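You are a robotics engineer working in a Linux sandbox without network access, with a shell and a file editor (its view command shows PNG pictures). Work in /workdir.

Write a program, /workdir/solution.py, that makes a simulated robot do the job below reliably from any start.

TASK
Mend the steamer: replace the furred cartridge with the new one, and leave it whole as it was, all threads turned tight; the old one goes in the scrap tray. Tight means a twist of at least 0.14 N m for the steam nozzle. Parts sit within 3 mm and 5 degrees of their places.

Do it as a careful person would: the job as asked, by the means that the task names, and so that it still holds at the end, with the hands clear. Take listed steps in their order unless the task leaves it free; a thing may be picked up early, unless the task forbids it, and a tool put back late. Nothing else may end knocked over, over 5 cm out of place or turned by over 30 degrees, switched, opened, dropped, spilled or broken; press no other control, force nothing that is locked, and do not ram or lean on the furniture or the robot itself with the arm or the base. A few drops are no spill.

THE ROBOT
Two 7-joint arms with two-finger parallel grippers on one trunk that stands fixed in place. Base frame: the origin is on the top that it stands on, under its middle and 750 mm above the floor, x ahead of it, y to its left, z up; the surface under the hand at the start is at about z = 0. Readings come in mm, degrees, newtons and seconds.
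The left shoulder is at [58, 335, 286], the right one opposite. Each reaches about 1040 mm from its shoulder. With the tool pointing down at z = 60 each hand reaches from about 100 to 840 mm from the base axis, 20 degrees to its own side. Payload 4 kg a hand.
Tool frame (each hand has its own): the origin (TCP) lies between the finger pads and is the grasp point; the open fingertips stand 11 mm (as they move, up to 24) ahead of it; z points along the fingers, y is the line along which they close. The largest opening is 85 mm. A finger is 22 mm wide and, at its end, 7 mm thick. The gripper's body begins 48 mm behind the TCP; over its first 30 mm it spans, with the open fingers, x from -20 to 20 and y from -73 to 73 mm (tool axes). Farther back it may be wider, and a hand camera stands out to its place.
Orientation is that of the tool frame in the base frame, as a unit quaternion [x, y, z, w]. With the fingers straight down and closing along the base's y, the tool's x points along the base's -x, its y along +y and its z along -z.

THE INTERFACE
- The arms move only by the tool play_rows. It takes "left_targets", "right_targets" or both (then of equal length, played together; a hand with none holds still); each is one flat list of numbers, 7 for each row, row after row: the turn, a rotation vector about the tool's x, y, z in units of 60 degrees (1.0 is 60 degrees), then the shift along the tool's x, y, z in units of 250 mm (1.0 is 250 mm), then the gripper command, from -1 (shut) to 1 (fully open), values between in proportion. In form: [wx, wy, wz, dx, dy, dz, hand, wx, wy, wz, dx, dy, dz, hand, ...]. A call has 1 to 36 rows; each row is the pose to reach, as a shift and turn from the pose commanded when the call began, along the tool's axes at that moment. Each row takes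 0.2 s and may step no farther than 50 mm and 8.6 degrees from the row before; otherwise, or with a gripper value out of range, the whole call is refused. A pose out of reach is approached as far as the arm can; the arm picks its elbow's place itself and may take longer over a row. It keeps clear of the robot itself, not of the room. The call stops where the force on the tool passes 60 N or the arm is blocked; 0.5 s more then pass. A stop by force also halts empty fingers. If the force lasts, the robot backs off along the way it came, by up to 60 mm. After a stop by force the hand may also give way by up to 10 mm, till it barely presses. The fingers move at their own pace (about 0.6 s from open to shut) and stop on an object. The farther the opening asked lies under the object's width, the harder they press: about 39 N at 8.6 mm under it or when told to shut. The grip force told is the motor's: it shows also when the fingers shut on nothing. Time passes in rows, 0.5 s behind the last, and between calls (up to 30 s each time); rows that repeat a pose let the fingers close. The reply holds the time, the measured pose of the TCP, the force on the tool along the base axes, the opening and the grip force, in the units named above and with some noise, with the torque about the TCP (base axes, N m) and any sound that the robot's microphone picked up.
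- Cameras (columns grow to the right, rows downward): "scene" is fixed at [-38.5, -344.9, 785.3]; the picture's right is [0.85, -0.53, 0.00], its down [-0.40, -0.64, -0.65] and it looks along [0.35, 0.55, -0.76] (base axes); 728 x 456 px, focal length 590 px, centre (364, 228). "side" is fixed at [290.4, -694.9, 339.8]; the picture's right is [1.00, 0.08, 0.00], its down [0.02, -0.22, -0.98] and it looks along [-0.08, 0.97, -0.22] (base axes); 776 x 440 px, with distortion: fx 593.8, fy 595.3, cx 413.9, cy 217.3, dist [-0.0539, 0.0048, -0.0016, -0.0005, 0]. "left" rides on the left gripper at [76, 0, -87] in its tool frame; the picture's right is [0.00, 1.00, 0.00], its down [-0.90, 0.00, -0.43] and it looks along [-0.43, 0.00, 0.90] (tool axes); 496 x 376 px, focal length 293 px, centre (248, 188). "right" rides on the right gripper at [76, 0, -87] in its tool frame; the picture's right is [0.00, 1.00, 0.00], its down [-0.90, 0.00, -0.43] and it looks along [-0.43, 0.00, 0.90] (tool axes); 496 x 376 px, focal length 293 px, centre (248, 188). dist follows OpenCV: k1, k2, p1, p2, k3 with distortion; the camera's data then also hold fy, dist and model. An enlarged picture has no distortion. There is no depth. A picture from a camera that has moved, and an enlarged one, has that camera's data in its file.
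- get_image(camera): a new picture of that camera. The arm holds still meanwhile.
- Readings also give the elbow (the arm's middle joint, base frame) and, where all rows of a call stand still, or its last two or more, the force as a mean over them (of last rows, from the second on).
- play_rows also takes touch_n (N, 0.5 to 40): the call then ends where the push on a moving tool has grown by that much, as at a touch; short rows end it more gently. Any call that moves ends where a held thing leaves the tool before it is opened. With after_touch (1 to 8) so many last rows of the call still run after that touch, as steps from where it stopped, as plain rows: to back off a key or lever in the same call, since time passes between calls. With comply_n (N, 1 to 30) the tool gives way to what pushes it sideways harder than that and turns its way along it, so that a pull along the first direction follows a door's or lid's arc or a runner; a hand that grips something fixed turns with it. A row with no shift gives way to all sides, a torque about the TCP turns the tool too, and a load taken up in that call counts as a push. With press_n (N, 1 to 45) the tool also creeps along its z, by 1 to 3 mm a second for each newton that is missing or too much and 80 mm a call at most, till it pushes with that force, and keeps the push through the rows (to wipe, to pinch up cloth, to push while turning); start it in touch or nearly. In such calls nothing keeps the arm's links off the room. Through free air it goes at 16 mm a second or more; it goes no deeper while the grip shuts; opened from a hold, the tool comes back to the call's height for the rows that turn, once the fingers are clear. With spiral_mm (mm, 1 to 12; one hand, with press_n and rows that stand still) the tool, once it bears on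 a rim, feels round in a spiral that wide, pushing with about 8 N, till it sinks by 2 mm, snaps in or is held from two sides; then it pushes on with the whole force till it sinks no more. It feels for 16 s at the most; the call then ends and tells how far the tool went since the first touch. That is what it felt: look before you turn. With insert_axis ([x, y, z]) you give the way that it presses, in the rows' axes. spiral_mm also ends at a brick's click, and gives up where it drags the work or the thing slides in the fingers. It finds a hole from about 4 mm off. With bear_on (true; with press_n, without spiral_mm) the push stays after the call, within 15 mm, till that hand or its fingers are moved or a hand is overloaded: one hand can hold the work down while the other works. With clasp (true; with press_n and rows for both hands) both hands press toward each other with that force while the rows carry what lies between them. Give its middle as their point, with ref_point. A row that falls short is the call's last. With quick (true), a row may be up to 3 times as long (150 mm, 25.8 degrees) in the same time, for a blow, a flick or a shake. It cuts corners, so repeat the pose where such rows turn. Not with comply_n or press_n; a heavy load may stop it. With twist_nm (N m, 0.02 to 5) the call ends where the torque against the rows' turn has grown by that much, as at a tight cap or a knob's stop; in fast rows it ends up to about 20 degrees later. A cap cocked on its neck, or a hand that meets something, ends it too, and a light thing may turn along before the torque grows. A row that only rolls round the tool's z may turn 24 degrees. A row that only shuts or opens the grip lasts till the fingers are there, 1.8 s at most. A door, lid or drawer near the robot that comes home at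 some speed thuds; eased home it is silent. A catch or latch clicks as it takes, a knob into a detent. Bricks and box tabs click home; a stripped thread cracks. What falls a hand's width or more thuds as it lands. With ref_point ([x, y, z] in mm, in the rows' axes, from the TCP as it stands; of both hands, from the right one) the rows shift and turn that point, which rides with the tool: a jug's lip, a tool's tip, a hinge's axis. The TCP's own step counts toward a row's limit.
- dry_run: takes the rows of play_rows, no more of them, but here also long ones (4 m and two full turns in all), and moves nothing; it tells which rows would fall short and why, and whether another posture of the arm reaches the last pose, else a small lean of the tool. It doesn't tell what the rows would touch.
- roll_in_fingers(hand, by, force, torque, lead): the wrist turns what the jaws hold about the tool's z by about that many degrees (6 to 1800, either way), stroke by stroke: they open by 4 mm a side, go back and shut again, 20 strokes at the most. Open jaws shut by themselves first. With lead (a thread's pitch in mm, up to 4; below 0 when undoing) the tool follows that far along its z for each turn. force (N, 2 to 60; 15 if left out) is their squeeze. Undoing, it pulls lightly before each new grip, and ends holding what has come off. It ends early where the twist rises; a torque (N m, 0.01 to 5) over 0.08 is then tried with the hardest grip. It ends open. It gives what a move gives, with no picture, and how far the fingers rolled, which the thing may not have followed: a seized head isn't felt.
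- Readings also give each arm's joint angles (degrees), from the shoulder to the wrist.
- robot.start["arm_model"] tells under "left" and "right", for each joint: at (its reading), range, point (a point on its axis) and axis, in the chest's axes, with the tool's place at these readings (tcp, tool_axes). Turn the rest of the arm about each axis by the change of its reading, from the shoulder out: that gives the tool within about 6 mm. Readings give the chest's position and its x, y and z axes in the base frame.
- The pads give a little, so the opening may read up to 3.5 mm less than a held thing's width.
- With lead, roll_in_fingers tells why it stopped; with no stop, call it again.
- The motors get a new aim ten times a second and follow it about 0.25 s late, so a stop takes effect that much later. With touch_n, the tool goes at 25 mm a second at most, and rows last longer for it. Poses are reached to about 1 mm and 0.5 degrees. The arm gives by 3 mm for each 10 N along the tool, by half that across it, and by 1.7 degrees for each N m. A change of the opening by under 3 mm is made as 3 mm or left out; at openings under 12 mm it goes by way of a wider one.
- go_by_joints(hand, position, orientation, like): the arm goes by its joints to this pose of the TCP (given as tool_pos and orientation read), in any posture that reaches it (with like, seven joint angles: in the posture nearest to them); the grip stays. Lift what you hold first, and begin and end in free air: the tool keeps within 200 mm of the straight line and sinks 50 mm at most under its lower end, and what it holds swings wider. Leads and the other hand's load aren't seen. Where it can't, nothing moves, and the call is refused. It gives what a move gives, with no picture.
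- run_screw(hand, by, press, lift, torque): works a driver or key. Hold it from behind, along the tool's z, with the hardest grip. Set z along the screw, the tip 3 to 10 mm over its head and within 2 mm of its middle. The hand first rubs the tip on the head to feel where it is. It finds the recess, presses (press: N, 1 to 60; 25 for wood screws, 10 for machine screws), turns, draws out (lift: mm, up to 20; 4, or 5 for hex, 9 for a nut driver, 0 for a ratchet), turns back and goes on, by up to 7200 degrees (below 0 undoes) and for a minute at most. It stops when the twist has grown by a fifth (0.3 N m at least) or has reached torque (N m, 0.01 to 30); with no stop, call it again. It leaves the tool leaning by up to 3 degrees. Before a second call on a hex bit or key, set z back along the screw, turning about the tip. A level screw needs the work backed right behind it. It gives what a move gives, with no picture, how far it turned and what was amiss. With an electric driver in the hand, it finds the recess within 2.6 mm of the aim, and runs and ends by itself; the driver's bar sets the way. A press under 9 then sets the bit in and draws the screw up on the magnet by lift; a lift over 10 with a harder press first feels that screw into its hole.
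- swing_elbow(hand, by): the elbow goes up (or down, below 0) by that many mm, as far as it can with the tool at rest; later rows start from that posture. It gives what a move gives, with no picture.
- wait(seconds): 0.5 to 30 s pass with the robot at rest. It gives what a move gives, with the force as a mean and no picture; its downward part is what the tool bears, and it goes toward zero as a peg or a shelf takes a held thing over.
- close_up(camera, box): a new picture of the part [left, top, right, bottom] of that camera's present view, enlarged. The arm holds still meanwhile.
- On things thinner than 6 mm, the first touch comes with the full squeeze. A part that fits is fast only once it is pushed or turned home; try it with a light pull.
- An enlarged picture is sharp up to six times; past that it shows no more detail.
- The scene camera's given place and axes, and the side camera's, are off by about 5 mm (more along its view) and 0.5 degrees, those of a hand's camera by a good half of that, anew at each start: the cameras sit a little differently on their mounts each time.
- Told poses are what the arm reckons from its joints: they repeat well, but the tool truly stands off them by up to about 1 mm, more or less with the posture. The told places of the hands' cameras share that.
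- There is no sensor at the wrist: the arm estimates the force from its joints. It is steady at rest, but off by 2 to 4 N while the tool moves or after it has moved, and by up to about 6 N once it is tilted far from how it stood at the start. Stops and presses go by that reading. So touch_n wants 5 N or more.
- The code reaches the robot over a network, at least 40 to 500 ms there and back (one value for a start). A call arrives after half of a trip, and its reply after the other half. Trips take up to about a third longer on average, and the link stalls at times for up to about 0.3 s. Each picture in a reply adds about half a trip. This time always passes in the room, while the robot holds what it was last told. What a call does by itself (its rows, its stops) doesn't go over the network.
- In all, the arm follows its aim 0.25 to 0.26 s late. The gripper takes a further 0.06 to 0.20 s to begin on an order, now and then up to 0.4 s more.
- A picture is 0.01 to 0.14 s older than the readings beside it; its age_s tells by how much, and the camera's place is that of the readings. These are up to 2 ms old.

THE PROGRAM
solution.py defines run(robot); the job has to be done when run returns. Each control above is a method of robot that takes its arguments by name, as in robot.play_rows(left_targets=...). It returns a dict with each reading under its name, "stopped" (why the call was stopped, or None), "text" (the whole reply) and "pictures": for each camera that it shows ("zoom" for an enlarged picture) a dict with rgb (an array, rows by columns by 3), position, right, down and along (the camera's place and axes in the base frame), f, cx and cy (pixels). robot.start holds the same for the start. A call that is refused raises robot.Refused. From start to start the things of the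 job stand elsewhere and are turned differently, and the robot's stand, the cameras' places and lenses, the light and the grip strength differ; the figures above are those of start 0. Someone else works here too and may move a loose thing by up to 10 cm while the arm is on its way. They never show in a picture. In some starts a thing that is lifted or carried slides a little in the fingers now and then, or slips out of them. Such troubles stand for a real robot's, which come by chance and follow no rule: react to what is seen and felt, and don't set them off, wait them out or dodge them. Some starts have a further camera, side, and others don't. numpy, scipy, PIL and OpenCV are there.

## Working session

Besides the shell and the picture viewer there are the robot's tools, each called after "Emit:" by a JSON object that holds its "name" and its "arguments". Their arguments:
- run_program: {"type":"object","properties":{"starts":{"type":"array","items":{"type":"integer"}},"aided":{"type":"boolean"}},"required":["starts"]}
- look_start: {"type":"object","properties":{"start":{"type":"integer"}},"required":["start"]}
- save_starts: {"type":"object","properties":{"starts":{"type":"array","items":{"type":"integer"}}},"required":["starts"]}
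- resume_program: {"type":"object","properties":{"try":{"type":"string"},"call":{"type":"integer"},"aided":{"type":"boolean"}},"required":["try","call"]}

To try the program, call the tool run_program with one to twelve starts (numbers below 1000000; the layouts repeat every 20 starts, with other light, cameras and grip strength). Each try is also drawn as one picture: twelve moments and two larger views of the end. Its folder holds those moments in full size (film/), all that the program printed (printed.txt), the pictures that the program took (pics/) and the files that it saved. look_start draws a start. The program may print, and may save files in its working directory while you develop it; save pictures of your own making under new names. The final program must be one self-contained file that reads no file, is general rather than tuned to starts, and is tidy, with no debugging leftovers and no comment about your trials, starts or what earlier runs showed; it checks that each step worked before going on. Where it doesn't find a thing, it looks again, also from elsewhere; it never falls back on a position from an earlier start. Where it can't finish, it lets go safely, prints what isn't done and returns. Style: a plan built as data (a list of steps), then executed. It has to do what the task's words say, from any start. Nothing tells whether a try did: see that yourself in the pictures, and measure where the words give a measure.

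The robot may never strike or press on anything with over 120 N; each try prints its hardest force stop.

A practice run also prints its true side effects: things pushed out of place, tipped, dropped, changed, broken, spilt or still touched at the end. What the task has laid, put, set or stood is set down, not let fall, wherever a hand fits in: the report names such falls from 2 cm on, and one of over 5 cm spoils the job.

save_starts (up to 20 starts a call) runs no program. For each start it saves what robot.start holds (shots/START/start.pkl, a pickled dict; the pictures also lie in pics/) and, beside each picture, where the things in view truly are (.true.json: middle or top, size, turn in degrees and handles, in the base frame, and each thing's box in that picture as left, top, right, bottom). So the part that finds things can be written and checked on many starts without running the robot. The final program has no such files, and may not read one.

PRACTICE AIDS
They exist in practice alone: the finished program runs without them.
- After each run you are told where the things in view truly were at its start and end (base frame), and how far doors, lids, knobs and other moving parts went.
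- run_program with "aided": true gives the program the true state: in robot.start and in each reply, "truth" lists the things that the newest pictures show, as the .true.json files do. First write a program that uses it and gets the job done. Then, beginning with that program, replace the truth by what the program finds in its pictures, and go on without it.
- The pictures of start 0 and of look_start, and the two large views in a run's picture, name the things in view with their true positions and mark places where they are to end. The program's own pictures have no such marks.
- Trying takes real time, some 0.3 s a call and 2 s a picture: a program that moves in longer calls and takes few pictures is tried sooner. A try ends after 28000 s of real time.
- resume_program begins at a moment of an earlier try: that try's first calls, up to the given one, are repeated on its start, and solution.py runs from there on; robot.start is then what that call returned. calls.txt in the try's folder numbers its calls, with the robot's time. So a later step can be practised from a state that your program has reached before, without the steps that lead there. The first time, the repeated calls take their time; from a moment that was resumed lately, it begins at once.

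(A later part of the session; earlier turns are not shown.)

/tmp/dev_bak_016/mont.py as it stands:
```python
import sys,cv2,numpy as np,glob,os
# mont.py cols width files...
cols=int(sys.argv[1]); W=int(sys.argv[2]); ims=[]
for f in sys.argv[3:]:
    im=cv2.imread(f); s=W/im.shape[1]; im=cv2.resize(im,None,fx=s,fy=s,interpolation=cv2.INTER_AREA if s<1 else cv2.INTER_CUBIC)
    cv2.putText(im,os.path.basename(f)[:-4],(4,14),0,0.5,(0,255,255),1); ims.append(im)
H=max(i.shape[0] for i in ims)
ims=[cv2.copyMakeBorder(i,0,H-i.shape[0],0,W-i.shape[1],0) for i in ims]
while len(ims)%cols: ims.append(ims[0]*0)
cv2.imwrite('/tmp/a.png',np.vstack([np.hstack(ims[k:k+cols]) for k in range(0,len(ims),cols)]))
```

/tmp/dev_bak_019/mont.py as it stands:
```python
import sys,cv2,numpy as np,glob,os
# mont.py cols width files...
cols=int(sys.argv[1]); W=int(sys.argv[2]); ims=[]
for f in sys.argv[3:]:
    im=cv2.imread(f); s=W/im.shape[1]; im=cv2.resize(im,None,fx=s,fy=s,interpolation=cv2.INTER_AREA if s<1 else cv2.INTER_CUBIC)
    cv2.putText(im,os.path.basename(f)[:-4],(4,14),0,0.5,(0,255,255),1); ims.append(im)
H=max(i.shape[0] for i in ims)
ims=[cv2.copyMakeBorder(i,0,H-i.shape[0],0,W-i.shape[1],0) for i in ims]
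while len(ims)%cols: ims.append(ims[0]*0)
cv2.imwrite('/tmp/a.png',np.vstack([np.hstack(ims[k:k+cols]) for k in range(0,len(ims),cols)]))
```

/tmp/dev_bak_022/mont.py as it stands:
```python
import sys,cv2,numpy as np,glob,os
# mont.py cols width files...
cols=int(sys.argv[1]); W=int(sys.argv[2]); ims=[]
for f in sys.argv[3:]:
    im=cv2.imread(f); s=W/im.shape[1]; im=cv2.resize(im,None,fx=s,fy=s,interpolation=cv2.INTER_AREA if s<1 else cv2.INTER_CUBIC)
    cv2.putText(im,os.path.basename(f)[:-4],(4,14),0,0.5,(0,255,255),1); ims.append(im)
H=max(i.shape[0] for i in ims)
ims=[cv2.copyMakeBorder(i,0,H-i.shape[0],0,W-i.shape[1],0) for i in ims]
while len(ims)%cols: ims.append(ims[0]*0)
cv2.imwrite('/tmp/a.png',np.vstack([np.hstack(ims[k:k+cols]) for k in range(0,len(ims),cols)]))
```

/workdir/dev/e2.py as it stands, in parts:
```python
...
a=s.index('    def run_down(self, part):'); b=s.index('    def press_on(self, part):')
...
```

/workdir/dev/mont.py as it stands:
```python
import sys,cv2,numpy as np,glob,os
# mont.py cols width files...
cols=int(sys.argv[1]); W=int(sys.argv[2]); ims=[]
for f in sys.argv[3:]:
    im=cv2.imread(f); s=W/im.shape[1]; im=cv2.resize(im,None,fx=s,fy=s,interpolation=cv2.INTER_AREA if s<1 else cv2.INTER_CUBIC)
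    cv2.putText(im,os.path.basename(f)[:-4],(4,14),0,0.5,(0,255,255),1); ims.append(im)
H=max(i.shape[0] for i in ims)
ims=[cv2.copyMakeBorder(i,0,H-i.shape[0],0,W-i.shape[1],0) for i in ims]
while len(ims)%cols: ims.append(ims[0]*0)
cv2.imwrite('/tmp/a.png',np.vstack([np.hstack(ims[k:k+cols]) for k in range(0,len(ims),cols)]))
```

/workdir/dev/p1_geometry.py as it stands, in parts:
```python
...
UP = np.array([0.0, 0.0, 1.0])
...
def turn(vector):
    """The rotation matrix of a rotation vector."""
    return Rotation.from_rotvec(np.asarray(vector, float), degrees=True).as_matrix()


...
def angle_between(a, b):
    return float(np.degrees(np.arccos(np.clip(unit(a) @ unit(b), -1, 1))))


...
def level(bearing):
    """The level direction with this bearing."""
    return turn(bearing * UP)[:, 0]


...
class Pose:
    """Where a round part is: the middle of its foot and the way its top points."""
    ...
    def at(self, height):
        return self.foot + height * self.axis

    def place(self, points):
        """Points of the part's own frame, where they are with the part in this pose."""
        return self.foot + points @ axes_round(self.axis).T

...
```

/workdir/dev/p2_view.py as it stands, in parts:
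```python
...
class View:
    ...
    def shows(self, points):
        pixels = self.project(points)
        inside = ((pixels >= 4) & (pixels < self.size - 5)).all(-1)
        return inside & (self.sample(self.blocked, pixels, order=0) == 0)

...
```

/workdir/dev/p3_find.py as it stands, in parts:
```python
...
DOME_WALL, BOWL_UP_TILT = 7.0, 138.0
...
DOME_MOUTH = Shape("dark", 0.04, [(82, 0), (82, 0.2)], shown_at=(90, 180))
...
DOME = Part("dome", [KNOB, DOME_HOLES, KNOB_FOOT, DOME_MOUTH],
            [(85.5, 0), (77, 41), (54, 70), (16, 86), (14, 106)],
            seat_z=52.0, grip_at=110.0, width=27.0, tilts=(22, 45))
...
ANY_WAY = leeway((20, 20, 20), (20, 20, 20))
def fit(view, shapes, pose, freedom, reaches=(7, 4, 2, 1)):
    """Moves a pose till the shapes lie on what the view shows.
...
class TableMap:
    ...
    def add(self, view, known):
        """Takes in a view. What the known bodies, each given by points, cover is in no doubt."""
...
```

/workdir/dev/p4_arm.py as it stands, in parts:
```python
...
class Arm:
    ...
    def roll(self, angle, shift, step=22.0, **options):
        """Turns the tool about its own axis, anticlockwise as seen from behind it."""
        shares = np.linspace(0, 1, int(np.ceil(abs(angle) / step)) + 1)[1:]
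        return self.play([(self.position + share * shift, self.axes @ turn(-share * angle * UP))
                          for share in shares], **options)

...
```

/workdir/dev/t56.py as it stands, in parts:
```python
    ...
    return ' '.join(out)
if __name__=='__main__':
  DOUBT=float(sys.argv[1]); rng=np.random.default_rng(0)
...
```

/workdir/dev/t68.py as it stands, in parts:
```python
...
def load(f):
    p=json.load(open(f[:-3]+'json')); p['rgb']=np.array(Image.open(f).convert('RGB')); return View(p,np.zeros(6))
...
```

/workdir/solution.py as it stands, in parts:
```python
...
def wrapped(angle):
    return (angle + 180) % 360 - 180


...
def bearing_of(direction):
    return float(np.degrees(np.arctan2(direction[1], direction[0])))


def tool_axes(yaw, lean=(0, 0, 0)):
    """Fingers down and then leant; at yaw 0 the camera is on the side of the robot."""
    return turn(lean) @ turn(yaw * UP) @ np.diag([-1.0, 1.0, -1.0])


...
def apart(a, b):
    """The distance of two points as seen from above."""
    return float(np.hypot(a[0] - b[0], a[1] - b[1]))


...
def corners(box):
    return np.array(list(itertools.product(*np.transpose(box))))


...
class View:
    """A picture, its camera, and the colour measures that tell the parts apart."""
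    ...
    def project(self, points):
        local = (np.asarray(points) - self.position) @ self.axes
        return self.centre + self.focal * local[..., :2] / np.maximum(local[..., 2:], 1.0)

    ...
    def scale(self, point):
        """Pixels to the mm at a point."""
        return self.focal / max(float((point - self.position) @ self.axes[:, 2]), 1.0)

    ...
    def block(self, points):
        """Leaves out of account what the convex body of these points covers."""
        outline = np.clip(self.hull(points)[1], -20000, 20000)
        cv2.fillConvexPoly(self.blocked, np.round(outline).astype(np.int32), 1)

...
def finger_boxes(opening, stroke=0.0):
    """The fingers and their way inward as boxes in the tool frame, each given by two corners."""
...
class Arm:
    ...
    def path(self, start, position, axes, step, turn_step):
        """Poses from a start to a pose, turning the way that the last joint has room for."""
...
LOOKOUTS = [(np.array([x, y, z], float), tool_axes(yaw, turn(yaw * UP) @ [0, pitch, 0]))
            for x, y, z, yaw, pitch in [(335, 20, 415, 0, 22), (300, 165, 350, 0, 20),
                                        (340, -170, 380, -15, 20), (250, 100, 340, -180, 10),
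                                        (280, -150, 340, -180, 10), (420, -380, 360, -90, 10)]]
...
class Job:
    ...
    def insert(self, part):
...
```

```bash
cd /workdir/dev; P=../runs/042_start44/pics; ls $P | grep png | sed -n 22,75p | tr '\n' ' '; sed -n 136,175p ../runs/042_start44/log.txt | cut -c1-100 | grep -v "SIGHT"; python3 mont.py 4 400 $(ls $P/*_right.png | sed -n 6,13p)
```

```text
057_right.png 060_right.png 065_zoom.png 068_zoom.png 072_zoom.png 085_right.png 086_zoom.png 091_zoom.png 095_zoom.png 108_right.png 109_zoom.png 110_zoom.png 112_zoom.png 114_right.png 115_zoom.png 117_zoom.png 118_zoom.png 119_zoom.png 121_right.png 122_zoom.png 124_zoom.png 125_zoom.png 126_zoom.png 129_right.png 130_zoom.png 131_zoom.png 132_zoom.png 133_zoom.png 137_right.png 138_zoom.png 139_zoom.png 140_zoom.png 141_zoom.png 144_right.png 145_zoom.png 146_zoom.png 147_zoom.png 148_zoom.png 150_right.png 151_zoom.png 160_zoom.png 163_zoom.png 169_zoom.png 183_zoom.png 192_zoom.png 195_zoom.png 203_zoom.png 207_zoom.png 210_zoom.png 222_right.png 223_zoom.png 226_zoom.png 230_zoom.png 242_right.png #104 known>find>search r t=192.5 p=[ 339.8 -170.4  380.2] e=[-0.2 -0.4  0.2] y=-15 l=[ 5.21 19.05] F
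#105 pic known>find>search
#106 pic known>find>search>shows_part>part_in>sight
#107 pic known>find>search>shows_part>part_in>sight
#108 pic known>find>search>shows_part>part_in>sight
#109 pic known>find>search>shows_part>part_in>sight
#111 known>find>search r t=208.5 p=[249.8 100.7 339.6] e=[-0.2  0.7 -0.4] y=180 l=[ 0.   -9.98] F=[-
#112 pic known>find>search
#113 pic known>find>search>shows_part>part_in>sight
#114 pic known>find>search>shows_part>part_in>sight
#115 pic known>find>search>shows_part>part_in>sight
#116 pic known>find>search>shows_part>part_in>sight
#117 known>find>search r t=219.2 p=[ 279.6 -150.2  340. ] e=[-0.4 -0.2  0. ] y=-180 l=[ 0.24 -9.98] 
#118 pic known>find>search
#119 pic known>find>search>shows_part>part_in>sight
#120 pic known>find>search>shows_part>part_in>sight
#121 pic known>find>search>shows_part>part_in>sight
#122 pic known>find>search>shows_part>part_in>sight
#123 known>find>search r t=229.8 p=[ 419.3 -380.6  359.3] e=[-0.7 -0.6 -0.7] y=-90 l=[10.06  0.02] F
#124 pic known>find>search
#125 pic known>find>search>shows_part>part_in>sight
#126 set_aside>pick_up>grasp>line_up>suit_arm_to>change_arms>rest r t=235.7 p=[ 329.6 -620.1  380.6]
#127 go_by_joints time_s: 239.3
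left_tool_pos: [329.5, 620.1, 379.7]
left_orientation: [0.921, 0.391, -0.001, 0.002]
left_contact_force: [1.1, -0.6, 1.0]
left_wrist_torque: [0.19, 0.13, -0.1]
```

```bash
cd /workdir/dev; for s in 44 47 52; do echo == $s; grep "TROUBLE\|SIGHT dome True\|CHOICE\|HOLD" ../runs/042_start$s/log.txt | cut -c1-220 | awk '/INJECT/{c++} c>=1' | grep -v "nowhere" | tail -22; done;  P=../runs/042_start44/pics; python3 mont.py 4 400 $P/108_right.png $P/114_right.png $P/129_right.png $P/144_right.png $P/150_right.png $P/151_zoom.png $P/145_zoom.png $P/130_zoom.png
```

```text
== 44
   SIGHT dome True 1 0.96 0.96 [324.02 -82.41  93.5 ] tilt=38.0 TRUE c=[324.0, -83.0, 94.0] tilt=38 yaw=-55.0
   SIGHT dome True 1 0.94 0.94 [323.89 -82.53  93.11] tilt=38.0 TRUE c=[324.0, -83.0, 94.0] tilt=38 yaw=-55.0
!!!!! TROUBLE INJECT dome [ -6. -64.   0.]
   SIGHT dome True 1 0.88 0.88 [ 286.21 -297.91   47.02] tilt=139.1 TRUE c=[287.0, -299.0, 48.0] tilt=138 yaw=41.0
   CHOICE take the dome left -12.6 [ 219.61 -290.67  112.08] opening 29.0 tilt 9
   SIGHT dome True 1 0.92 0.92 [ 287.55 -298.35   48.18] tilt=138.5 TRUE c=[287.0, -299.0, 48.0] tilt=138 yaw=41.0
   SIGHT dome True 1 0.94 0.94 [ 286.95 -298.98   49.16] tilt=138.7 TRUE c=[287.0, -299.0, 48.0] tilt=138 yaw=41.0
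   HOLD dome 2 0.85 [  1.27 -81.15  12.66] [-0.48  0.25  0.84] -> [ -0.83 -81.12   8.9 ] [-0.47  0.24  0.85] [ 287.73 -299.63  175.71] tilt=140.1 TRUE c=[288.0, -299.0, 174.0] tilt=140 yaw=43.0
   HOLD dome 1 0.96 [ -0.83 -81.12   8.9 ] [-0.47  0.24  0.85] -> [ -0.54 -81.59  11.9 ] [-0.47  0.24  0.85] [401.63 -55.52 325.93] tilt=81.6 TRUE c=[401.0, -55.0, 326.0] tilt=81 yaw=-179.0
   HOLD dome 3 1.0 [ -0.89  -0.12 109.95] [ 0.01 -0.   -1.  ] -> [ 17.92  -0.34 109.45] [-0.18 -0.   -0.98] [401.97 -56.42 316.31] tilt=70.8 TRUE c=[401.0, -57.0, 316.0] tilt=71 yaw=-178.0
   CHOICE set down the dome right -13.3 [ 339.29 -251.86  110.89] opening 48.5 tilt 10
   HOLD dome 2 0.88 [ 17.92  -0.34 109.45] [-0.18 -0.   -0.98] -> [ 16.63  -0.13 109.29] [-0.18 -0.   -0.98] [ 340.19 -249.61  191.39] tilt=0.2 TRUE c=[340.0, -250.0, 192.0] tilt=0 yaw=-174.0
   SIGHT dome True 1 0.94 0.94 [ 339.43 -250.4    51.84] tilt=0.4 TRUE c=[340.0, -251.0, 53.0] tilt=0 yaw=-174.0
   CHOICE take the dome right -14.0 [ 339.78 -250.29  108.84] opening 49.0 tilt 0
   SIGHT dome True 1 0.99 0.99 [ 339.25 -250.73   52.15] tilt=0.3 TRUE c=[340.0, -251.0, 53.0] tilt=0 yaw=-174.0
   SIGHT dome True 1 0.95 0.95 [ 339.15 -250.57   52.11] tilt=0.4 TRUE c=[340.0, -251.0, 53.0] tilt=0 yaw=-174.0
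!!!!! TROUBLE INJECT dome [ -4. -64.   0.]
   SIGHT dome True 1 0.9 0.9 [312.91 -80.47  94.24] tilt=34.2 TRUE c=[313.0, -81.0, 95.0] tilt=34 yaw=-151.0
   CHOICE take the dome right -10.6 [ 312.57 -112.47  141.41] opening 49.0 tilt 34
   SIGHT dome True 1 0.99 0.99 [312.74 -80.73  94.47] tilt=34.6 TRUE c=[313.0, -81.0, 95.0] tilt=34 yaw=-151.0
   SIGHT dome True 1 0.95 0.95 [312.59 -80.76  94.72] tilt=34.5 TRUE c=[313.0, -81.0, 95.0] tilt=34 yaw=-151.0
!!!!! TROUBLE INJECT dome [ -5. -63.   0.]
== 47
!!!!! TROUBLE INJECT dome [ 23. -54.   0.]
   SIGHT dome True 1 0.86 0.86 [ 392.32 -312.66   51.6 ] tilt=139.6 TRUE c=[393.0, -311.0, 48.0] tilt=138 yaw=172.0
   CHOICE take the dome right -13.1 [ 465.4  -324.25  108.57] opening 29.0 tilt 7
   SIGHT dome True 1 0.98 0.98 [ 392.45 -312.16   49.67] tilt=138.3 TRUE c=[393.0, -311.0, 48.0] tilt=138 yaw=172.0
   SIGHT dome True 1 0.89 0.89 [ 392.81 -313.16   50.59] tilt=138.4 TRUE c=[393.0, -311.0, 48.0] tilt=138 yaw=172.0
   HOLD dome 3 0.93 [ 1.97 82.05 11.82] [-0.49 -0.25  0.84] -> [ 1.98 81.18 14.64] [-0.27 -0.26  0.93] [ 397.48 -323.28  169.44] tilt=150.4 TRUE c=[397.0, -322.0, 167.0] tilt=151 yaw=173.0
   HOLD dome 1 0.94 [ 1.98 81.18 14.64] [-0.27 -0.26  0.93] -> [ 1.67 81.69 18.76] [-0.26 -0.26  0.93] [370.63   8.91 283.02] tilt=82.8 TRUE c=[370.0, 8.0, 284.0] tilt=83 yaw=163.0
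   HOLD dome 1 0.97 [ -0.78   0.37 110.52] [-0.  0. -1.] -> [ -0.44   0.18 110.89] [-0.01  0.01 -1.  ] [370.84   8.61 281.96] tilt=82.2 TRUE c=[370.0, 8.0, 282.0] tilt=81 yaw=161.0
   CHOICE set down the dome left 20.0 [ 199.74 -258.63  110.88] opening 48.3 tilt 0
   HOLD dome 2 0.98 [ -0.44   0.18 110.89] [-0.01  0.01 -1.  ] -> [  1.77  -1.15 112.13] [-0.03  0.01 -1.  ] [ 200.59 -258.24  176.44] tilt=1.8 TRUE c=[200.0, -259.0, 177.0] tilt=2 yaw=84.0
   SIGHT dome True 1 0.99 0.99 [ 201.13 -259.58   52.05] tilt=0.2 TRUE c=[200.0, -260.0, 53.0] tilt=0 yaw=84.0
   CHOICE take the dome left -14.0 [ 201.   -259.74  109.05] opening 49.0 tilt 0
   SIGHT dome True 1 0.99 0.99 [ 200.94 -259.55   52.25] tilt=0.2 TRUE c=[200.0, -260.0, 53.0] tilt=0 yaw=84.0
   SIGHT dome True 1 0.95 0.95 [ 200.89 -259.37   52.26] tilt=0.1 TRUE c=[200.0, -260.0, 53.0] tilt=0 yaw=84.0
!!!!! TROUBLE INJECT dome [  6. -65.   0.]
== 52
!!!!! TROUBLE INJECT dome [-15. -61.   0.]
   SIGHT dome True 1 1.0 1.0 [ 249.15 -277.73   54.76] tilt=138.7 TRUE c=[247.0, -278.0, 48.0] tilt=138 yaw=84.0
   CHOICE take the dome left -10.3 [ 253.57 -311.65  142.63] opening 29.0 tilt 30
   SIGHT dome True 81 0.79 0.8 [ 246.32 -276.71   48.92] tilt=138.8 TRUE c=[247.0, -278.0, 48.0] tilt=138 yaw=84.0
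   SIGHT dome True 1 1.0 1.0 [ 247.07 -276.59   51.61] tilt=139.5 TRUE c=[247.0, -278.0, 48.0] tilt=138 yaw=84.0
   HOLD dome 16 0.9 [  0.7  -80.19  12.01] [-0.16  0.25  0.96] -> [ -2.77 -80.4   12.91] [-0.14  0.27  0.95] [ 245.54 -278.94  173.81] tilt=137.9 TRUE c=[246.0, -281.0, 169.0] tilt=137 yaw=86.0
   HOLD dome 2 0.99 [ -2.77 -80.4   12.91] [-0.14  0.27  0.95] -> [ -5.7  -81.88  16.04] [-0.13  0.28  0.95] [368.47  -7.54 283.62] tilt=82.0 TRUE c=[369.0, -8.0, 283.0] tilt=82 yaw=-22.0
   HOLD dome 3 1.0 [  0.14   0.91 109.47] [ 0.  0. -1.] -> [ 18.82  -0.49 108.72] [-0.16 -0.   -0.99] [370.09  -9.23 273.06] tilt=72.4 TRUE c=[370.0, -9.0, 273.0] tilt=72 yaw=-41.0
   CHOICE set down the dome right -14.0 [ 379.23 -298.73  110.33] opening 48.3 tilt 9
   HOLD dome 1 1.0 [ 18.82  -0.49 108.72] [-0.16 -0.   -0.99] -> [ 17.72  -0.14 108.58] [-0.15 -0.   -0.99] [ 379.15 -298.93  189.98] tilt=0.7 TRUE c=[380.0, -300.0, 190.0] tilt=0 yaw=-70.0
   SIGHT dome True 1 0.94 0.94 [ 379.84 -299.09   52.29] tilt=0.4 TRUE c=[381.0, -300.0, 53.0] tilt=0 yaw=-70.0
   CHOICE take the dome right -14.0 [ 380.21 -299.16  109.28] opening 49.0 tilt 0
   SIGHT dome True 1 0.99 0.99 [ 379.79 -299.32   52.52] tilt=0.0 TRUE c=[381.0, -300.0, 53.0] tilt=0 yaw=-70.0
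   SIGHT dome True 1 0.94 0.94 [ 380.13 -299.75   52.92] tilt=0.1 TRUE c=[381.0, -300.0, 53.0] tilt=0 yaw=-70.0
!!!!! TROUBLE INJECT dome [ 19. -65.   0.]
   SIGHT dome True 55 0.11 0.68 [ 405.91 -345.78   49.05] tilt=139.1 TRUE c=[407.0, -346.0, 48.0] tilt=138 yaw=61.0
   CHOICE take the dome right -13.0 [ 469.06 -308.96  107.17] opening 29.0 tilt 8
   SIGHT dome True 1 0.94 0.94 [ 406.08 -345.69   47.78] tilt=138.4 TRUE c=[407.0, -346.0, 48.0] tilt=138 yaw=61.0
   SIGHT dome True 1 0.9 0.9 [ 407.09 -346.02   49.54] tilt=138.5 TRUE c=[407.0, -346.0, 48.0] tilt=138 yaw=61.0
   HOLD dome 2 0.85 [ 0.58 82.33 12.05] [-0.48 -0.26  0.84] -> [-3.07 80.9  11.86] [-0.46 -0.27  0.84] [ 405.67 -342.69  178.69] tilt=139.4 TRUE c=[406.0, -343.0, 178.0] tilt=140 yaw=59.0
   HOLD dome 2 0.98 [-3.07 80.9  11.86] [-0.46 -0.27  0.84] -> [-1.67 83.59 12.29] [-0.46 -0.25  0.85] [401.37  52.71 321.42] tilt=83.3 TRUE c=[401.0, 51.0, 323.0] tilt=83 yaw=-151.0
!!!!! TROUBLE INJECT dome [-15. -57.   0.]
```

View /tmp/a.png

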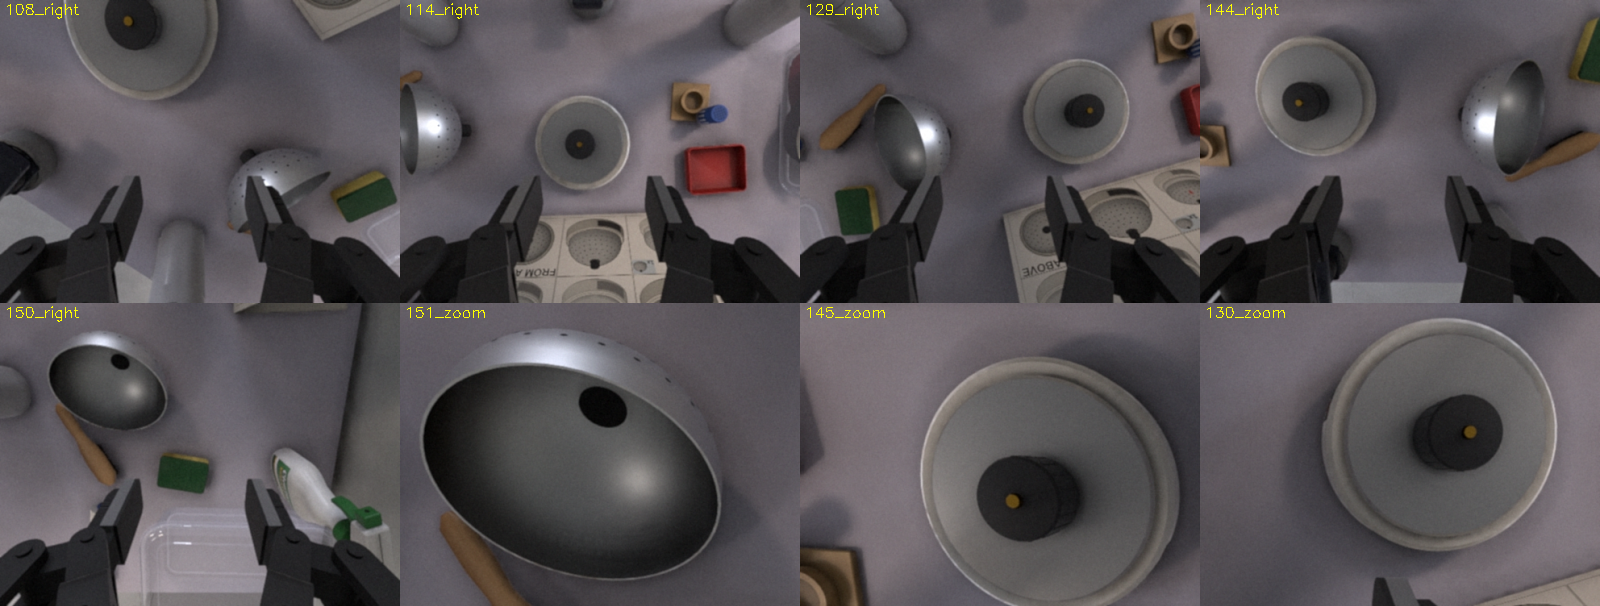

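```bash
cd /workdir/dev; cat p2_view.py; cat t68.py | head -50; cat xlib.py | head -40
```

```text
# ---------------------------------------------------------------- pictures

class View:
    """A picture, its camera, and the colour measures that tell the parts apart."""

    def __init__(self, picture, mount):
        self.rgb = cv2.GaussianBlur(picture["rgb"].astype(np.float32), (0, 0), 0.9)
        self.told_position = np.array(picture["position"], float)
        told = np.column_stack([picture["right"], picture["down"], picture["along"]])
        self.told_axes = Rotation.from_matrix(told).as_matrix()
        self.focal = float(picture["f"])
        self.centre = np.array([picture["cx"], picture["cy"]], float) - 0.5
        self.size = np.array(self.rgb.shape[1::-1])
        self.blocked = np.zeros(self.rgb.shape[:2], np.uint8)
        self.known_dots = {}
        red, green, blue = np.moveaxis(self.rgb, -1, 0)
        total = red + green + blue + 24
        blueness = (blue - red) / total
        self.measures = {"dark": -0.5 * np.log(total),
                         "blue": 0.15 * np.tanh((blueness - np.median(blueness)) / 0.15),
                         "yellow": (np.minimum(red, green) - blue) / total,
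                         "red": (red - np.maximum(green, blue)) / total}
        self.correct(mount)

    def correct(self, mount):
        """Applies the shift and turn by which the camera sits off its told place."""
        self.position = self.told_position + self.told_axes @ mount[:3]
        self.axes = self.told_axes @ turn(mount[3:])

    def project(self, points):
        local = (np.asarray(points) - self.position) @ self.axes
        return self.centre + self.focal * local[..., :2] / np.maximum(local[..., 2:], 1.0)

    def on_level(self, pixels, z):
        flat = (np.asarray(pixels, float) - self.centre) / self.focal
        ray = np.concatenate([flat, np.ones_like(flat[..., :1])], -1) @ self.axes.T
        return self.position + ray * (z - self.position[2]) / np.minimum(ray[..., 2:], -1e-3)

    def scale(self, point):
        """Pixels to the mm at a point."""
        return self.focal / max(float((point - self.position) @ self.axes[:, 2]), 1.0)

    def hull(self, points):
        """Those points that make up the silhouette of them all, and their pixels."""
        pixels = self.project(points).astype(np.float32)
        order = cv2.convexHull(pixels, returnPoints=False).ravel()
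        return points[order], pixels[order]

    def block(self, points):
        """Leaves out of account what the convex body of these points covers."""
        outline = np.clip(self.hull(points)[1], -20000, 20000)
        cv2.fillConvexPoly(self.blocked, np.round(outline).astype(np.int32), 1)

    def shows(self, points):
        pixels = self.project(points)
        inside = ((pixels >= 4) & (pixels < self.size - 5)).all(-1)
        return inside & (self.sample(self.blocked, pixels, order=0) == 0)

    def dots(self, size):
        """The middles of the spots that are darker than all that lies this far round them."""
        if size not in self.known_dots:
            dark = cv2.GaussianBlur(self.measures["dark"], (0, 0), size / 7)
            ring = cv2.circle(np.zeros((2 * size + 1,) * 2, np.uint8), (size, size), size, 1)
            depth = dark - cv2.dilate(dark, ring) - 0.025
            labels, count = ndimage.label((depth > 0) & (self.blocked == 0))
            middles = ndimage.center_of_mass(depth, labels, range(1, count + 1))
            self.known_dots[size] = np.reshape(middles, (-1, 2))[:, ::-1]
        return self.known_dots[size]

    @staticmethod
    def sample(image, pixels, order=1):
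        where = [pixels[..., 1], pixels[..., 0]]
        return ndimage.map_coordinates(image, where, order=order, mode="nearest")


Match = namedtuple("Match", "points normals pixels expected")
NO_MATCH = Match(np.zeros((0, 3)), np.zeros((0, 2)), np.zeros((0, 2)), 25)


class Shape:
    """A convex round body, as (radius, height) rings, and the measure it stands out in.

    Between the two heights called striped its silhouette cannot be trusted.
    It shows only to a camera whose angle off the part's axis lies within shown_at.
    """

    def __init__(self, measure, contrast, rings, striped=(0, 0), shown_at=(0, 180)):
        self.measure, self.contrast, self.points = measure, contrast, circles(rings)
        self.striped, self.shown_at = striped, shown_at
        self.radius = max(radius for radius, _ in rings)
        self.middle = 0.5 * (rings[0][1] + rings[-1][1])

    def faces(self, view, pose):
        angle = angle_between(view.position - pose.at(self.middle), pose.axis)
        return self.shown_at[0] <= angle <= self.shown_at[1]

    def outline(self, view, pose, count=90):
        """Points spread along the silhouette, with its outward normals in the picture."""
        points, pixels = view.hull(pose.place(self.points))
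        sides = np.roll(pixels, -1, 0) - pixels
        lengths = np.linalg.norm(sides, axis=1) + 1e-9
        ends = np.cumsum(lengths)
        along = (np.arange(count) + 0.5) / count * ends[-1]
        side = np.searchsorted(ends, along)
        share = (1 - (ends[side] - along) / lengths[side])[:, None]
        spread = points[side] * (1 - share) + np.roll(points, -1, 0)[side] * share
        normals = sides[side][:, ::-1] * [1, -1] / lengths[side, None]
        outward = np.sign(((pixels[side] - pixels.mean(0)) * normals).sum(1))
        return spread, normals * outward[:, None]

    def match(self, view, pose, reach):
        """Pairs points of the silhouette with the edges within reach of them."""
        points, normals = self.outline(view, pose)
        heights = (points - pose.foot) @ pose.axis
        shown = view.shows(points) & ((heights <= self.striped[0]) | (heights >= self.striped[1]))
        points, normals = points[shown], normals[shown]
        span = int(np.clip(reach * view.scale(pose.at(self.middle)), 3, 60))
        steps = np.arange(-span - 2, span + 3)
        pixels = view.project(points)
        values = view.sample(view.measures[self.measure],
                             pixels[:, None] + steps[:, None] * normals[:, None])
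        drop = 0.5 * (values[:, :-4] + values[:, 1:-3] - values[:, 3:-1] - values[:, 4:])
        drop *= 1 - 0.3 * (steps[2:-2] / span) ** 2
        best = np.clip(drop.argmax(1), 1, 2 * span - 1)
        before, peak, after = (drop[np.arange(len(best)), best + step] for step in (-1, 0, 1))
        shift = best - span + 0.5 * (after - before) / np.maximum(2 * peak - before - after, 1e-6)
        found = (peak > 0.5 * self.contrast) & (peak >= before) & (peak >= after)
        edges = pixels + shift[:, None] * normals
        return Match(points[found], normals[found], edges[found], max(len(points), 30))


class Solid(Shape):
    """A shape whose middle stands out too, which tells it from a ring of the same colour."""

    def match(self, view, pose, reach):
        outline = view.project(self.outline(view, pose)[0])
        middle, measure = outline.mean(0), view.measures[self.measure]
        inner, outer = (np.median(view.sample(measure, middle + share * (outline - middle)))
                        for share in (0.35, 1.3))
        return super().match(view, pose, reach) if inner > outer + self.contrast else NO_MATCH


class Holes:
    """Circles of small dark holes in a ball round the foot, as (radius, height, number)."""

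    def __init__(self, rings, steps=180):
        self.points = circles([ring[:2] for ring in rings], steps)
        self.shares = np.repeat([ring[2] / steps for ring in rings], steps)

    @staticmethod
    def faces(view, pose):
        return (view.position - pose.foot) @ pose.axis > 0

    def match(self, view, pose, reach):
        """Pairs the dots in the picture with the nearest points of the circles."""
        points = pose.place(self.points)
        outward, sight = points - pose.foot, view.position - points
        facing = (outward * sight).sum(1) > 0.25 * np.linalg.norm(
            outward, axis=1) * np.linalg.norm(sight, axis=1)
        shown = facing & view.shows(points)
        scale = view.scale(pose.at(50))
        dots = view.dots(int(np.clip(3.6 * scale + 1.5, 2, 25)))
        if not shown.any():
            return NO_MATCH
        gaps, nearest = cKDTree(view.project(points[shown])).query(dots)
        near = gaps < (reach + 1) * scale
        points = points[shown][nearest[near]]
        along = view.project(points + 0.01 * np.cross(pose.axis, points - pose.foot))
        along -= view.project(points)
        normals = along[:, ::-1] * [1, -1] / np.linalg.norm(along, axis=1)[:, None]
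        return Match(points, normals, dots[near], max(self.shares[shown].sum(), 25))

import sys,glob,json,time; sys.path.insert(0,'/workdir')
from solution import *
from PIL import Image
np.set_printoptions(precision=1,suppress=True)
d='/workdir/runs/040_start5404/pics/'
def load(f):
    p=json.load(open(f[:-3]+'json')); p['rgb']=np.array(Image.open(f).convert('RGB')); return View(p,np.zeros(6))
for f in sorted(glob.glob(d+'*.png')):
    n=int(f.split('/')[-1][:3])
    if not 85<=n<=131: continue
    v=load(f); t=time.time(); g=guesses(v,DOME,[0,60,52],True)
    if 'right' in f:
        pl=[]; 
        for x in g:
            u=v.project(x.at(95))
            if all(np.linalg.norm(u-o)>15 for o in pl): pl.append(u)
        ax=turn(137*level(-116+90))@UP; u=v.project(np.array([367,-221,48])+35*ax)
        print(n,'plain',len(g),'rank',[i for i,o in enumerate(pl) if np.linalg.norm(o-u)<25])
    else:
        p,q=spot(v,DOME,[0,60,52],ANY_WAY)
        if q>0.45: print(n,'  zoom',len(g),round(q,2),p.at(53),round(p.tilt),round(time.time()-t,1))
import numpy as np, cv2
from scipy.spatial.transform import Rotation as Rot
np.set_printoptions(precision=2, suppress=True, linewidth=200)
DOWN = np.diag([-1.0, 1.0, -1.0])
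def rz(d): return Rot.from_euler('z', d, degrees=True).as_matrix()
def rot(v): return Rot.from_rotvec(np.radians(v)).as_matrix()
def down(yaw=0, pitch=0): return rz(yaw) @ rot([0,pitch,0]) @ DOWN
def LOG(*a):
    open("log.txt","a").write(" ".join(map(str,a))+"\n")
class X:
    def __init__(s, robot):
        s.r = robot; s.last = robot.start; s.truth = {}; s.grip={'left':1,'right':1}
        s.take(robot.start)
        for h in s.grip:
            if s.last[h+'_grasp_force']>5: s.grip[h]=-1
            else: s.grip[h]=float(np.clip(s.last[h+'_grip_width']/42.5-1,-1,1))
    def take(s, rep):
        if 'left_tool_pos' in rep: s.last = rep
        for t in rep.get('truth') or []:
            if 'centre' in t: s.truth[t['name']] = t
        return rep
    def pos(s,h): return np.array(s.last[h+'_tool_pos'])
    def R(s,h): return Rot.from_quat(s.last[h+'_orientation']).as_matrix()
    def show(s,h,tag=''):
        l=s.last
        extra=[x for x in l['text'].split('\n') if not x.startswith(('left_','right_','chest','time_s'))]
        LOG(f"#{s.r._n} {tag} t={l['time_s']} {h} p={l[h+'_tool_pos']} rv={Rot.from_matrix(s.R(h)@DOWN.T).as_rotvec(degrees=True)} F={l[h+'_contact_force']} T={l[h+'_wrist_torque']} w={l[h+'_grip_width']} g={l[h+'_grasp_force']} q={l[h+'_joint angles']} stop={l['stopped']} {extra}")
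    def move(s,h,p=None,R=None,w=None,step=30,astep=7,hold=0,tag='',**kw):
        if w is not None: s.grip[h]=float(np.clip(w/42.5-1,-1,1))
        p0,R0=s.pos(h),s.R(h)
        p=p0 if p is None else np.array(p,float); R=R0 if R is None else R
        d=R0.T@(p-p0); rv=Rot.from_matrix(R0.T@R).as_rotvec(degrees=True)
        n=max(1,int(np.ceil(max(np.linalg.norm(d)/step,np.linalg.norm(rv)/astep))))
        if n+hold>36:
            f=(36-hold)/n*0.99
            s.move(h,p0+(p-p0)*f,R0@rot(rv*f),None,step,astep,0,tag,**kw)
            if s.last['stopped']: return s.last
            return s.move(h,p,R,None,step,astep,hold,tag,**kw)
        rows=[]
        for i in list(range(1,n+1))+[n]*hold:
```

```bash
cd /workdir/dev; cat > t69.py <<'EOF'
"""collect the plain search pictures that show a bowl-up dome"""
import pickle,glob,numpy as np
out=[]
for d in sorted(glob.glob('/workdir/runs/04[12]_start*')):
    st,rec=pickle.load(open(d+'/rec.pkl','rb')); last=None; seen=set()
    for n,(c,kw,r,w) in enumerate(rec):
        t=[x for x in r.get('truth') or [] if x['name']=='steam dome' and 'centre' in x]
        if c=='get_image' and t and t[0]['tilt']>120 and t[0]['centre'][2]<60:
            p=r['pictures'][kw['camera']]; key=(tuple(np.round(np.array(t[0]['centre'])/5)),tuple(np.round(np.array(p['position'])/10)))
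            if key in seen: continue
            seen.add(key); arm=kw['camera']
            out.append((d.split('/')[-1],n,p,t[0],{k:r[arm+'_'+k] for k in('tool_pos','orientation','grip_width')}))
pickle.dump(out,open('/tmp/bowl.pkl','wb')); print(len(out)); print(out[0][3])
import collections; print(collections.Counter((o[0],tuple(o[3]['centre']),o[3]['yaw']) for o in out))
EOF
python3 t69.py
```

```text
Traceback (most recent call last):
  File "/workdir/dev/t69.py", line 12, in <module>
    out.append((d.split('/')[-1],n,p,t[0],{k:r[arm+'_'+k] for k in('tool_pos','orientation','grip_width')}))
                                             ~^^^^^^^^^^^
KeyError: 'right_tool_pos'
```

```bash
cd /workdir/dev; sed -i "s/        t=\[x for x in r.get/        if 'left_tool_pos' in r: last=r\n        t=[x for x in r.get/; s/{k:r\[arm/{k:last[arm/" t69.py; python3 t69.py
cat > t70.py <<'EOF'
import sys,pickle,time; sys.path.insert(0,'/workdir')
import solution as S
from solution import *
from multiprocessing import Pool
np.set_printoptions(precision=1,suppress=True)
D=pickle.load(open('/tmp/bowl.pkl','rb'))
def mk(o):
    v=View(o[2],np.zeros(6)); r=o[4]; p=np.array(r['tool_pos']); R=Rotation.from_quat(r['orientation']).as_matrix()
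    for box in finger_boxes(r['grip_width']): v.block(p+corners(box+[[-1],[1]])@R.T)
    return v
if __name__=='__main__':
    ims=[]
    for i,o in enumerate(D):
        v=mk(o); c=np.array(o[3]['centre']); u=v.project(c); s=v.scale(c)*120
        M=np.array([[100/s,0,100-100/s*u[0]],[0,100/s,100-100/s*u[1]]])
        im=cv2.warpAffine(o[2]['rgb'][...,::-1].copy(),M,(200,200)); cv2.putText(im,str(i),(3,14),0,0.5,(0,255,255),1); ims.append(cv2.resize(im,(160,160)))
    while len(ims)%10: ims.append(ims[0]*0)
    cv2.imwrite('/tmp/a.png',np.vstack([np.hstack(ims[k:k+10]) for k in range(0,len(ims),10)]))
EOF
python3 t70.py
```

```text
62
{'name': 'steam dome', 'centre': [228.0, -264.0, 48.0], 'size': [171.0, 171.0, 106.0], 'yaw': -8.0, 'tilt': 138, 'foot_top_z': [-72.0, 167.0]}
Counter({('042_start47', (375.0, -325.0, 48.0), -54.0): 11, ('042_start52', (426.0, -340.0, 48.0), 125.0): 10, ('042_start52', (274.0, -353.0, 48.0), -100.0): 10, ('042_start52', (407.0, -346.0, 48.0), 61.0): 8, ('042_start44', (287.0, -299.0, 48.0), 41.0): 7, ('042_start47', (393.0, -311.0, 48.0), 172.0): 7, ('042_start44', (287.0, -299.0, 48.0), 151.0): 4, ('041_start47', (228.0, -264.0, 48.0), -8.0): 1, ('041_start52', (377.0, -283.0, 48.0), -32.0): 1, ('042_start49', (290.0, -189.0, 48.0), 162.0): 1, ('042_start52', (299.0, -343.0, 48.0), 149.0): 1, ('042_start52', (247.0, -278.0, 48.0), 84.0): 1})
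```

View /tmp/a.png

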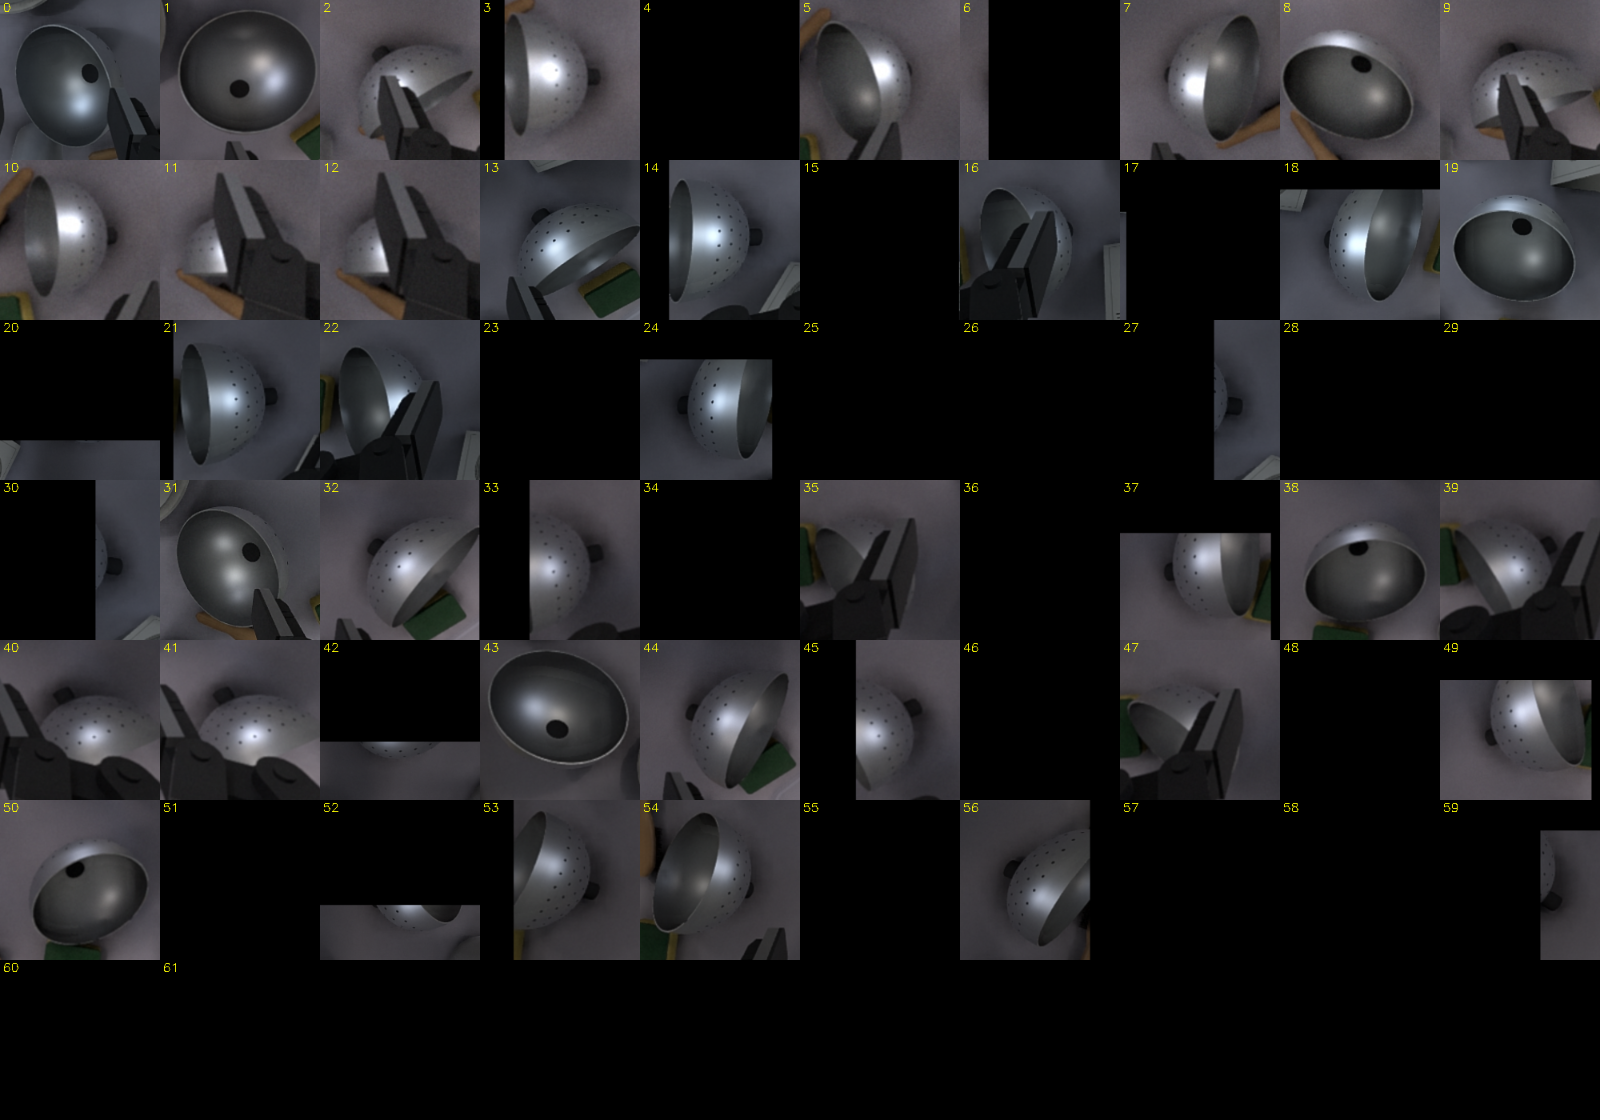

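```bash
cd /workdir/dev; cat > t71.py <<'EOF'
from t70 import *
def tumbled(view, step=5, dturn=8, sig=1.5, cap=0.02):
    """Poses of the dome on its side, by how well its mouth lies on edges; best first."""
    dark = cv2.GaussianBlur(view.measures["dark"], (0, 0), sig)
    slopes = np.dstack(np.gradient(dark)[::-1]) * (view.blocked == 0)[..., None]
    places = np.array([(x, y, 0.0) for x in range(60, 640, step) for y in range(-600, 600, step)])
    places = places[view.shows(places + 60 * UP)]
    scored = []
    for bearing in range(0, 360, dturn):
        pose = Pose(87 * UP, turn(BOWL_UP_TILT * level(bearing)) @ UP)
        rim = view.project(places[:, None] + pose.place(DOME_MOUTH.points[:72:2]))
        inward = (np.roll(rim, 1, 1) - np.roll(rim, -1, 1))[..., ::-1] * [1, -1]
        inward /= np.linalg.norm(inward, axis=-1, keepdims=True)
        inward *= np.sign(((rim.mean(1, keepdims=True) - rim) * inward).sum(-1, keepdims=True))
        g = cv2.remap(slopes, rim.astype(np.float32), None, cv2.INTER_LINEAR)
        score = np.clip((g * inward).sum(-1), -cap, cap).mean(1) / cap
        scored.append((score.max(), Pose(pose.foot + places[score.argmax()], pose.axis)))
    return sorted(scored, key=lambda e: -e[0])
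def job(i):
    o=D[i]; v=mk(o); c=np.array(o[3]['centre'])
    if not v.shows(c[None])[0]: vis='hid'
    else: vis='vis'
    t=time.time(); g=tumbled(v); dt=time.time()-t
    err=[np.linalg.norm(p.at(53)-c) for s,p in g]
    k=next((k for k,e in enumerate(err) if e<20),None)
    wrong=next(s for (s,p),e in zip(g,err) if e>40)
    q=fit(v,DOME.shapes,g[0][1],ANY_WAY)
    return f"{i} {vis} rank {k} s={g[k][0] if k is not None else 0:.2f} e={err[k] if k is not None else 0:.0f} wrong={wrong:.2f} ang={angle_between(v.position-g[0][1].foot,g[0][1].axis):.0f} q={q[1]:.2f} t={dt:.1f}"
if __name__=='__main__':
    with Pool(6) as p: print('\n'.join(r for r in p.map(job,range(len(D)))))
EOF
nproc; OMP_NUM_THREADS=1 python3 t71.py | grep -v "hid rank None" 
```

```text
2
0 vis rank 0 s=0.80 e=4 wrong=0.48 ang=135 q=0.91 t=6.3
1 vis rank 0 s=1.00 e=2 wrong=0.50 ang=156 q=1.00 t=5.1
2 hid rank 8 s=0.35 e=14 wrong=0.38 ang=92 q=0.14 t=4.3
3 vis rank 0 s=0.69 e=5 wrong=0.54 ang=99 q=0.64 t=11.0
5 vis rank 0 s=0.75 e=5 wrong=0.62 ang=114 q=0.46 t=10.7
7 vis rank 0 s=0.65 e=7 wrong=0.46 ang=110 q=0.43 t=8.8
8 vis rank 0 s=0.98 e=4 wrong=0.58 ang=132 q=0.67 t=8.1
9 hid rank 29 s=0.28 e=16 wrong=0.41 ang=113 q=0.08 t=6.1
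10 vis rank 0 s=0.63 e=5 wrong=0.53 ang=103 q=0.34 t=11.2
13 vis rank 0 s=0.51 e=6 wrong=0.50 ang=100 q=0.24 t=7.4
14 vis rank 2 s=0.65 e=1 wrong=0.67 ang=143 q=0.15 t=9.8
18 vis rank 0 s=0.52 e=8 wrong=0.50 ang=110 q=0.42 t=8.4
19 vis rank 0 s=0.98 e=6 wrong=0.76 ang=133 q=1.00 t=8.3
21 vis rank 6 s=0.60 e=7 wrong=0.66 ang=132 q=0.08 t=11.0
24 vis rank None s=0.00 e=0 wrong=0.61 ang=101 q=0.07 t=8.8
31 vis rank 0 s=0.80 e=4 wrong=0.46 ang=136 q=0.97 t=6.3
32 vis rank 0 s=0.62 e=12 wrong=0.52 ang=98 q=0.19 t=7.0
33 vis rank None s=0.00 e=0 wrong=0.65 ang=147 q=0.34 t=11.1
37 vis rank None s=0.00 e=0 wrong=0.71 ang=101 q=0.10 t=8.1
38 vis rank 0 s=0.82 e=3 wrong=0.63 ang=129 q=0.76 t=6.2
39 vis rank None s=0.00 e=0 wrong=0.57 ang=132 q=0.33 t=10.6
40 vis rank None s=0.00 e=0 wrong=0.55 ang=149 q=0.30 t=7.0
41 vis rank None s=0.00 e=0 wrong=0.57 ang=149 q=0.34 t=8.3
43 vis rank 0 s=1.00 e=3 wrong=0.96 ang=150 q=1.00 t=10.3
44 vis rank 0 s=0.60 e=19 wrong=0.50 ang=103 q=0.37 t=6.8
45 vis rank None s=0.00 e=0 wrong=0.62 ang=147 q=0.21 t=9.2
49 vis rank None s=0.00 e=0 wrong=0.70 ang=101 q=0.08 t=7.6
50 vis rank 0 s=0.87 e=3 wrong=0.65 ang=130 q=0.74 t=6.0
53 vis rank 18 s=0.50 e=3 wrong=0.60 ang=142 q=0.38 t=8.3
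54 vis rank 0 s=0.62 e=2 wrong=0.60 ang=110 q=0.24 t=9.1
56 vis rank 31 s=0.40 e=5 wrong=0.51 ang=105 q=0.07 t=4.3
```

```bash
cd /workdir/dev; cat > t72.py <<'EOF'
import sys; sys.path.insert(0,'/workdir')
from solution import *
rng=np.random.default_rng(0); N=6000
S=np.c_[rng.uniform(230,330,N),rng.uniform(-70,120,N),np.zeros(N)]
b=rng.uniform(0,360,N); r=rng.uniform(150,350,N)
C=S+r[:,None]*np.c_[np.cos(np.radians(b)),np.sin(np.radians(b)),0*b]+[0,0,48]
m=np.radians(b+rng.normal(0,60,N)); A=-np.c_[np.cos(m)*np.sin(np.radians(42)),np.sin(m)*np.sin(np.radians(42)),np.full(N,np.cos(np.radians(42)))]
ok=(C[:,0]>130)&(C[:,0]<480)&(C[:,1]<400); C,A=C[ok],A[ok]
foot=C-53*A; disc=foot+83*A
CA=np.array([[0,1,0],[-.9,0,-.43],[-.43,0,.9]]).T
def sees(p,R):
    cam=p+R@[76,0,-87]; ax=R@CA; d=cam-disc; t=83/(-(d*A).sum(1)); hit=disc+d*t[:,None]
    good=(t>0)&(np.linalg.norm(hit-foot,axis=1)<82-13)
    l=(disc-cam)@ax; u=l[:,:2]/l[:,2:]*293
    l2=(foot-cam)@ax; u2=l2[:,:2]/l2[:,2:]*293
    fing=(u[:,1]>20)&(np.abs(u[:,0])>35)
    return good&(np.abs(u[:,0])<235)&(np.abs(u[:,1])<175)&~fing&(np.abs(u2[:,0])<215)&(np.abs(u2[:,1])<155)
M=np.diag([1.,-1,1])
def both(p,R): return sees(p,R)|sees(M@p,M@R@M)
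cov=np.zeros(len(C),bool)
for p,R in LOOKOUTS: cov|=sees(p,R)
print('right only',cov.mean())
for p,R in LOOKOUTS: cov|=both(p,R)
print('both',cov.mean())
cand=[]
sh=np.array([58,-335,286])
for x in range(120,620,40):
  for y in range(-700,200,40):
    for z in (340,400):
      p=np.array([x,y,z],float); d=apart(p,sh)
      if not 290<d<640: continue
      for yaw in range(-180,180,30):
        if abs(wrapped(yaw-bearing_of(p-sh)-180))>140: continue
        for pitch in (-10,0,10,20):
          R=tool_axes(yaw,turn(yaw*UP)@[0,pitch,0]); cand.append(((x,y,z,yaw,pitch),both(p,R)))
for k in range(6):
    c=max(cand,key=lambda c:(c[1]&~cov).sum()); cov|=c[1]; print(c[0],round(cov.mean(),2))
EOF
python3 t72.py
```

```text
right only 0.3144251296126868
both 0.4559316864897835
(400, -380, 400, 90, -10) 0.7
(120, 180, 400, -30, 0) 0.87
(520, -220, 400, -180, -10) 0.98
(160, -620, 400, 30, -10) 1.0
(120, 100, 400, 0, -10) 1.0
(320, -700, 400, -180, 20) 1.0
```

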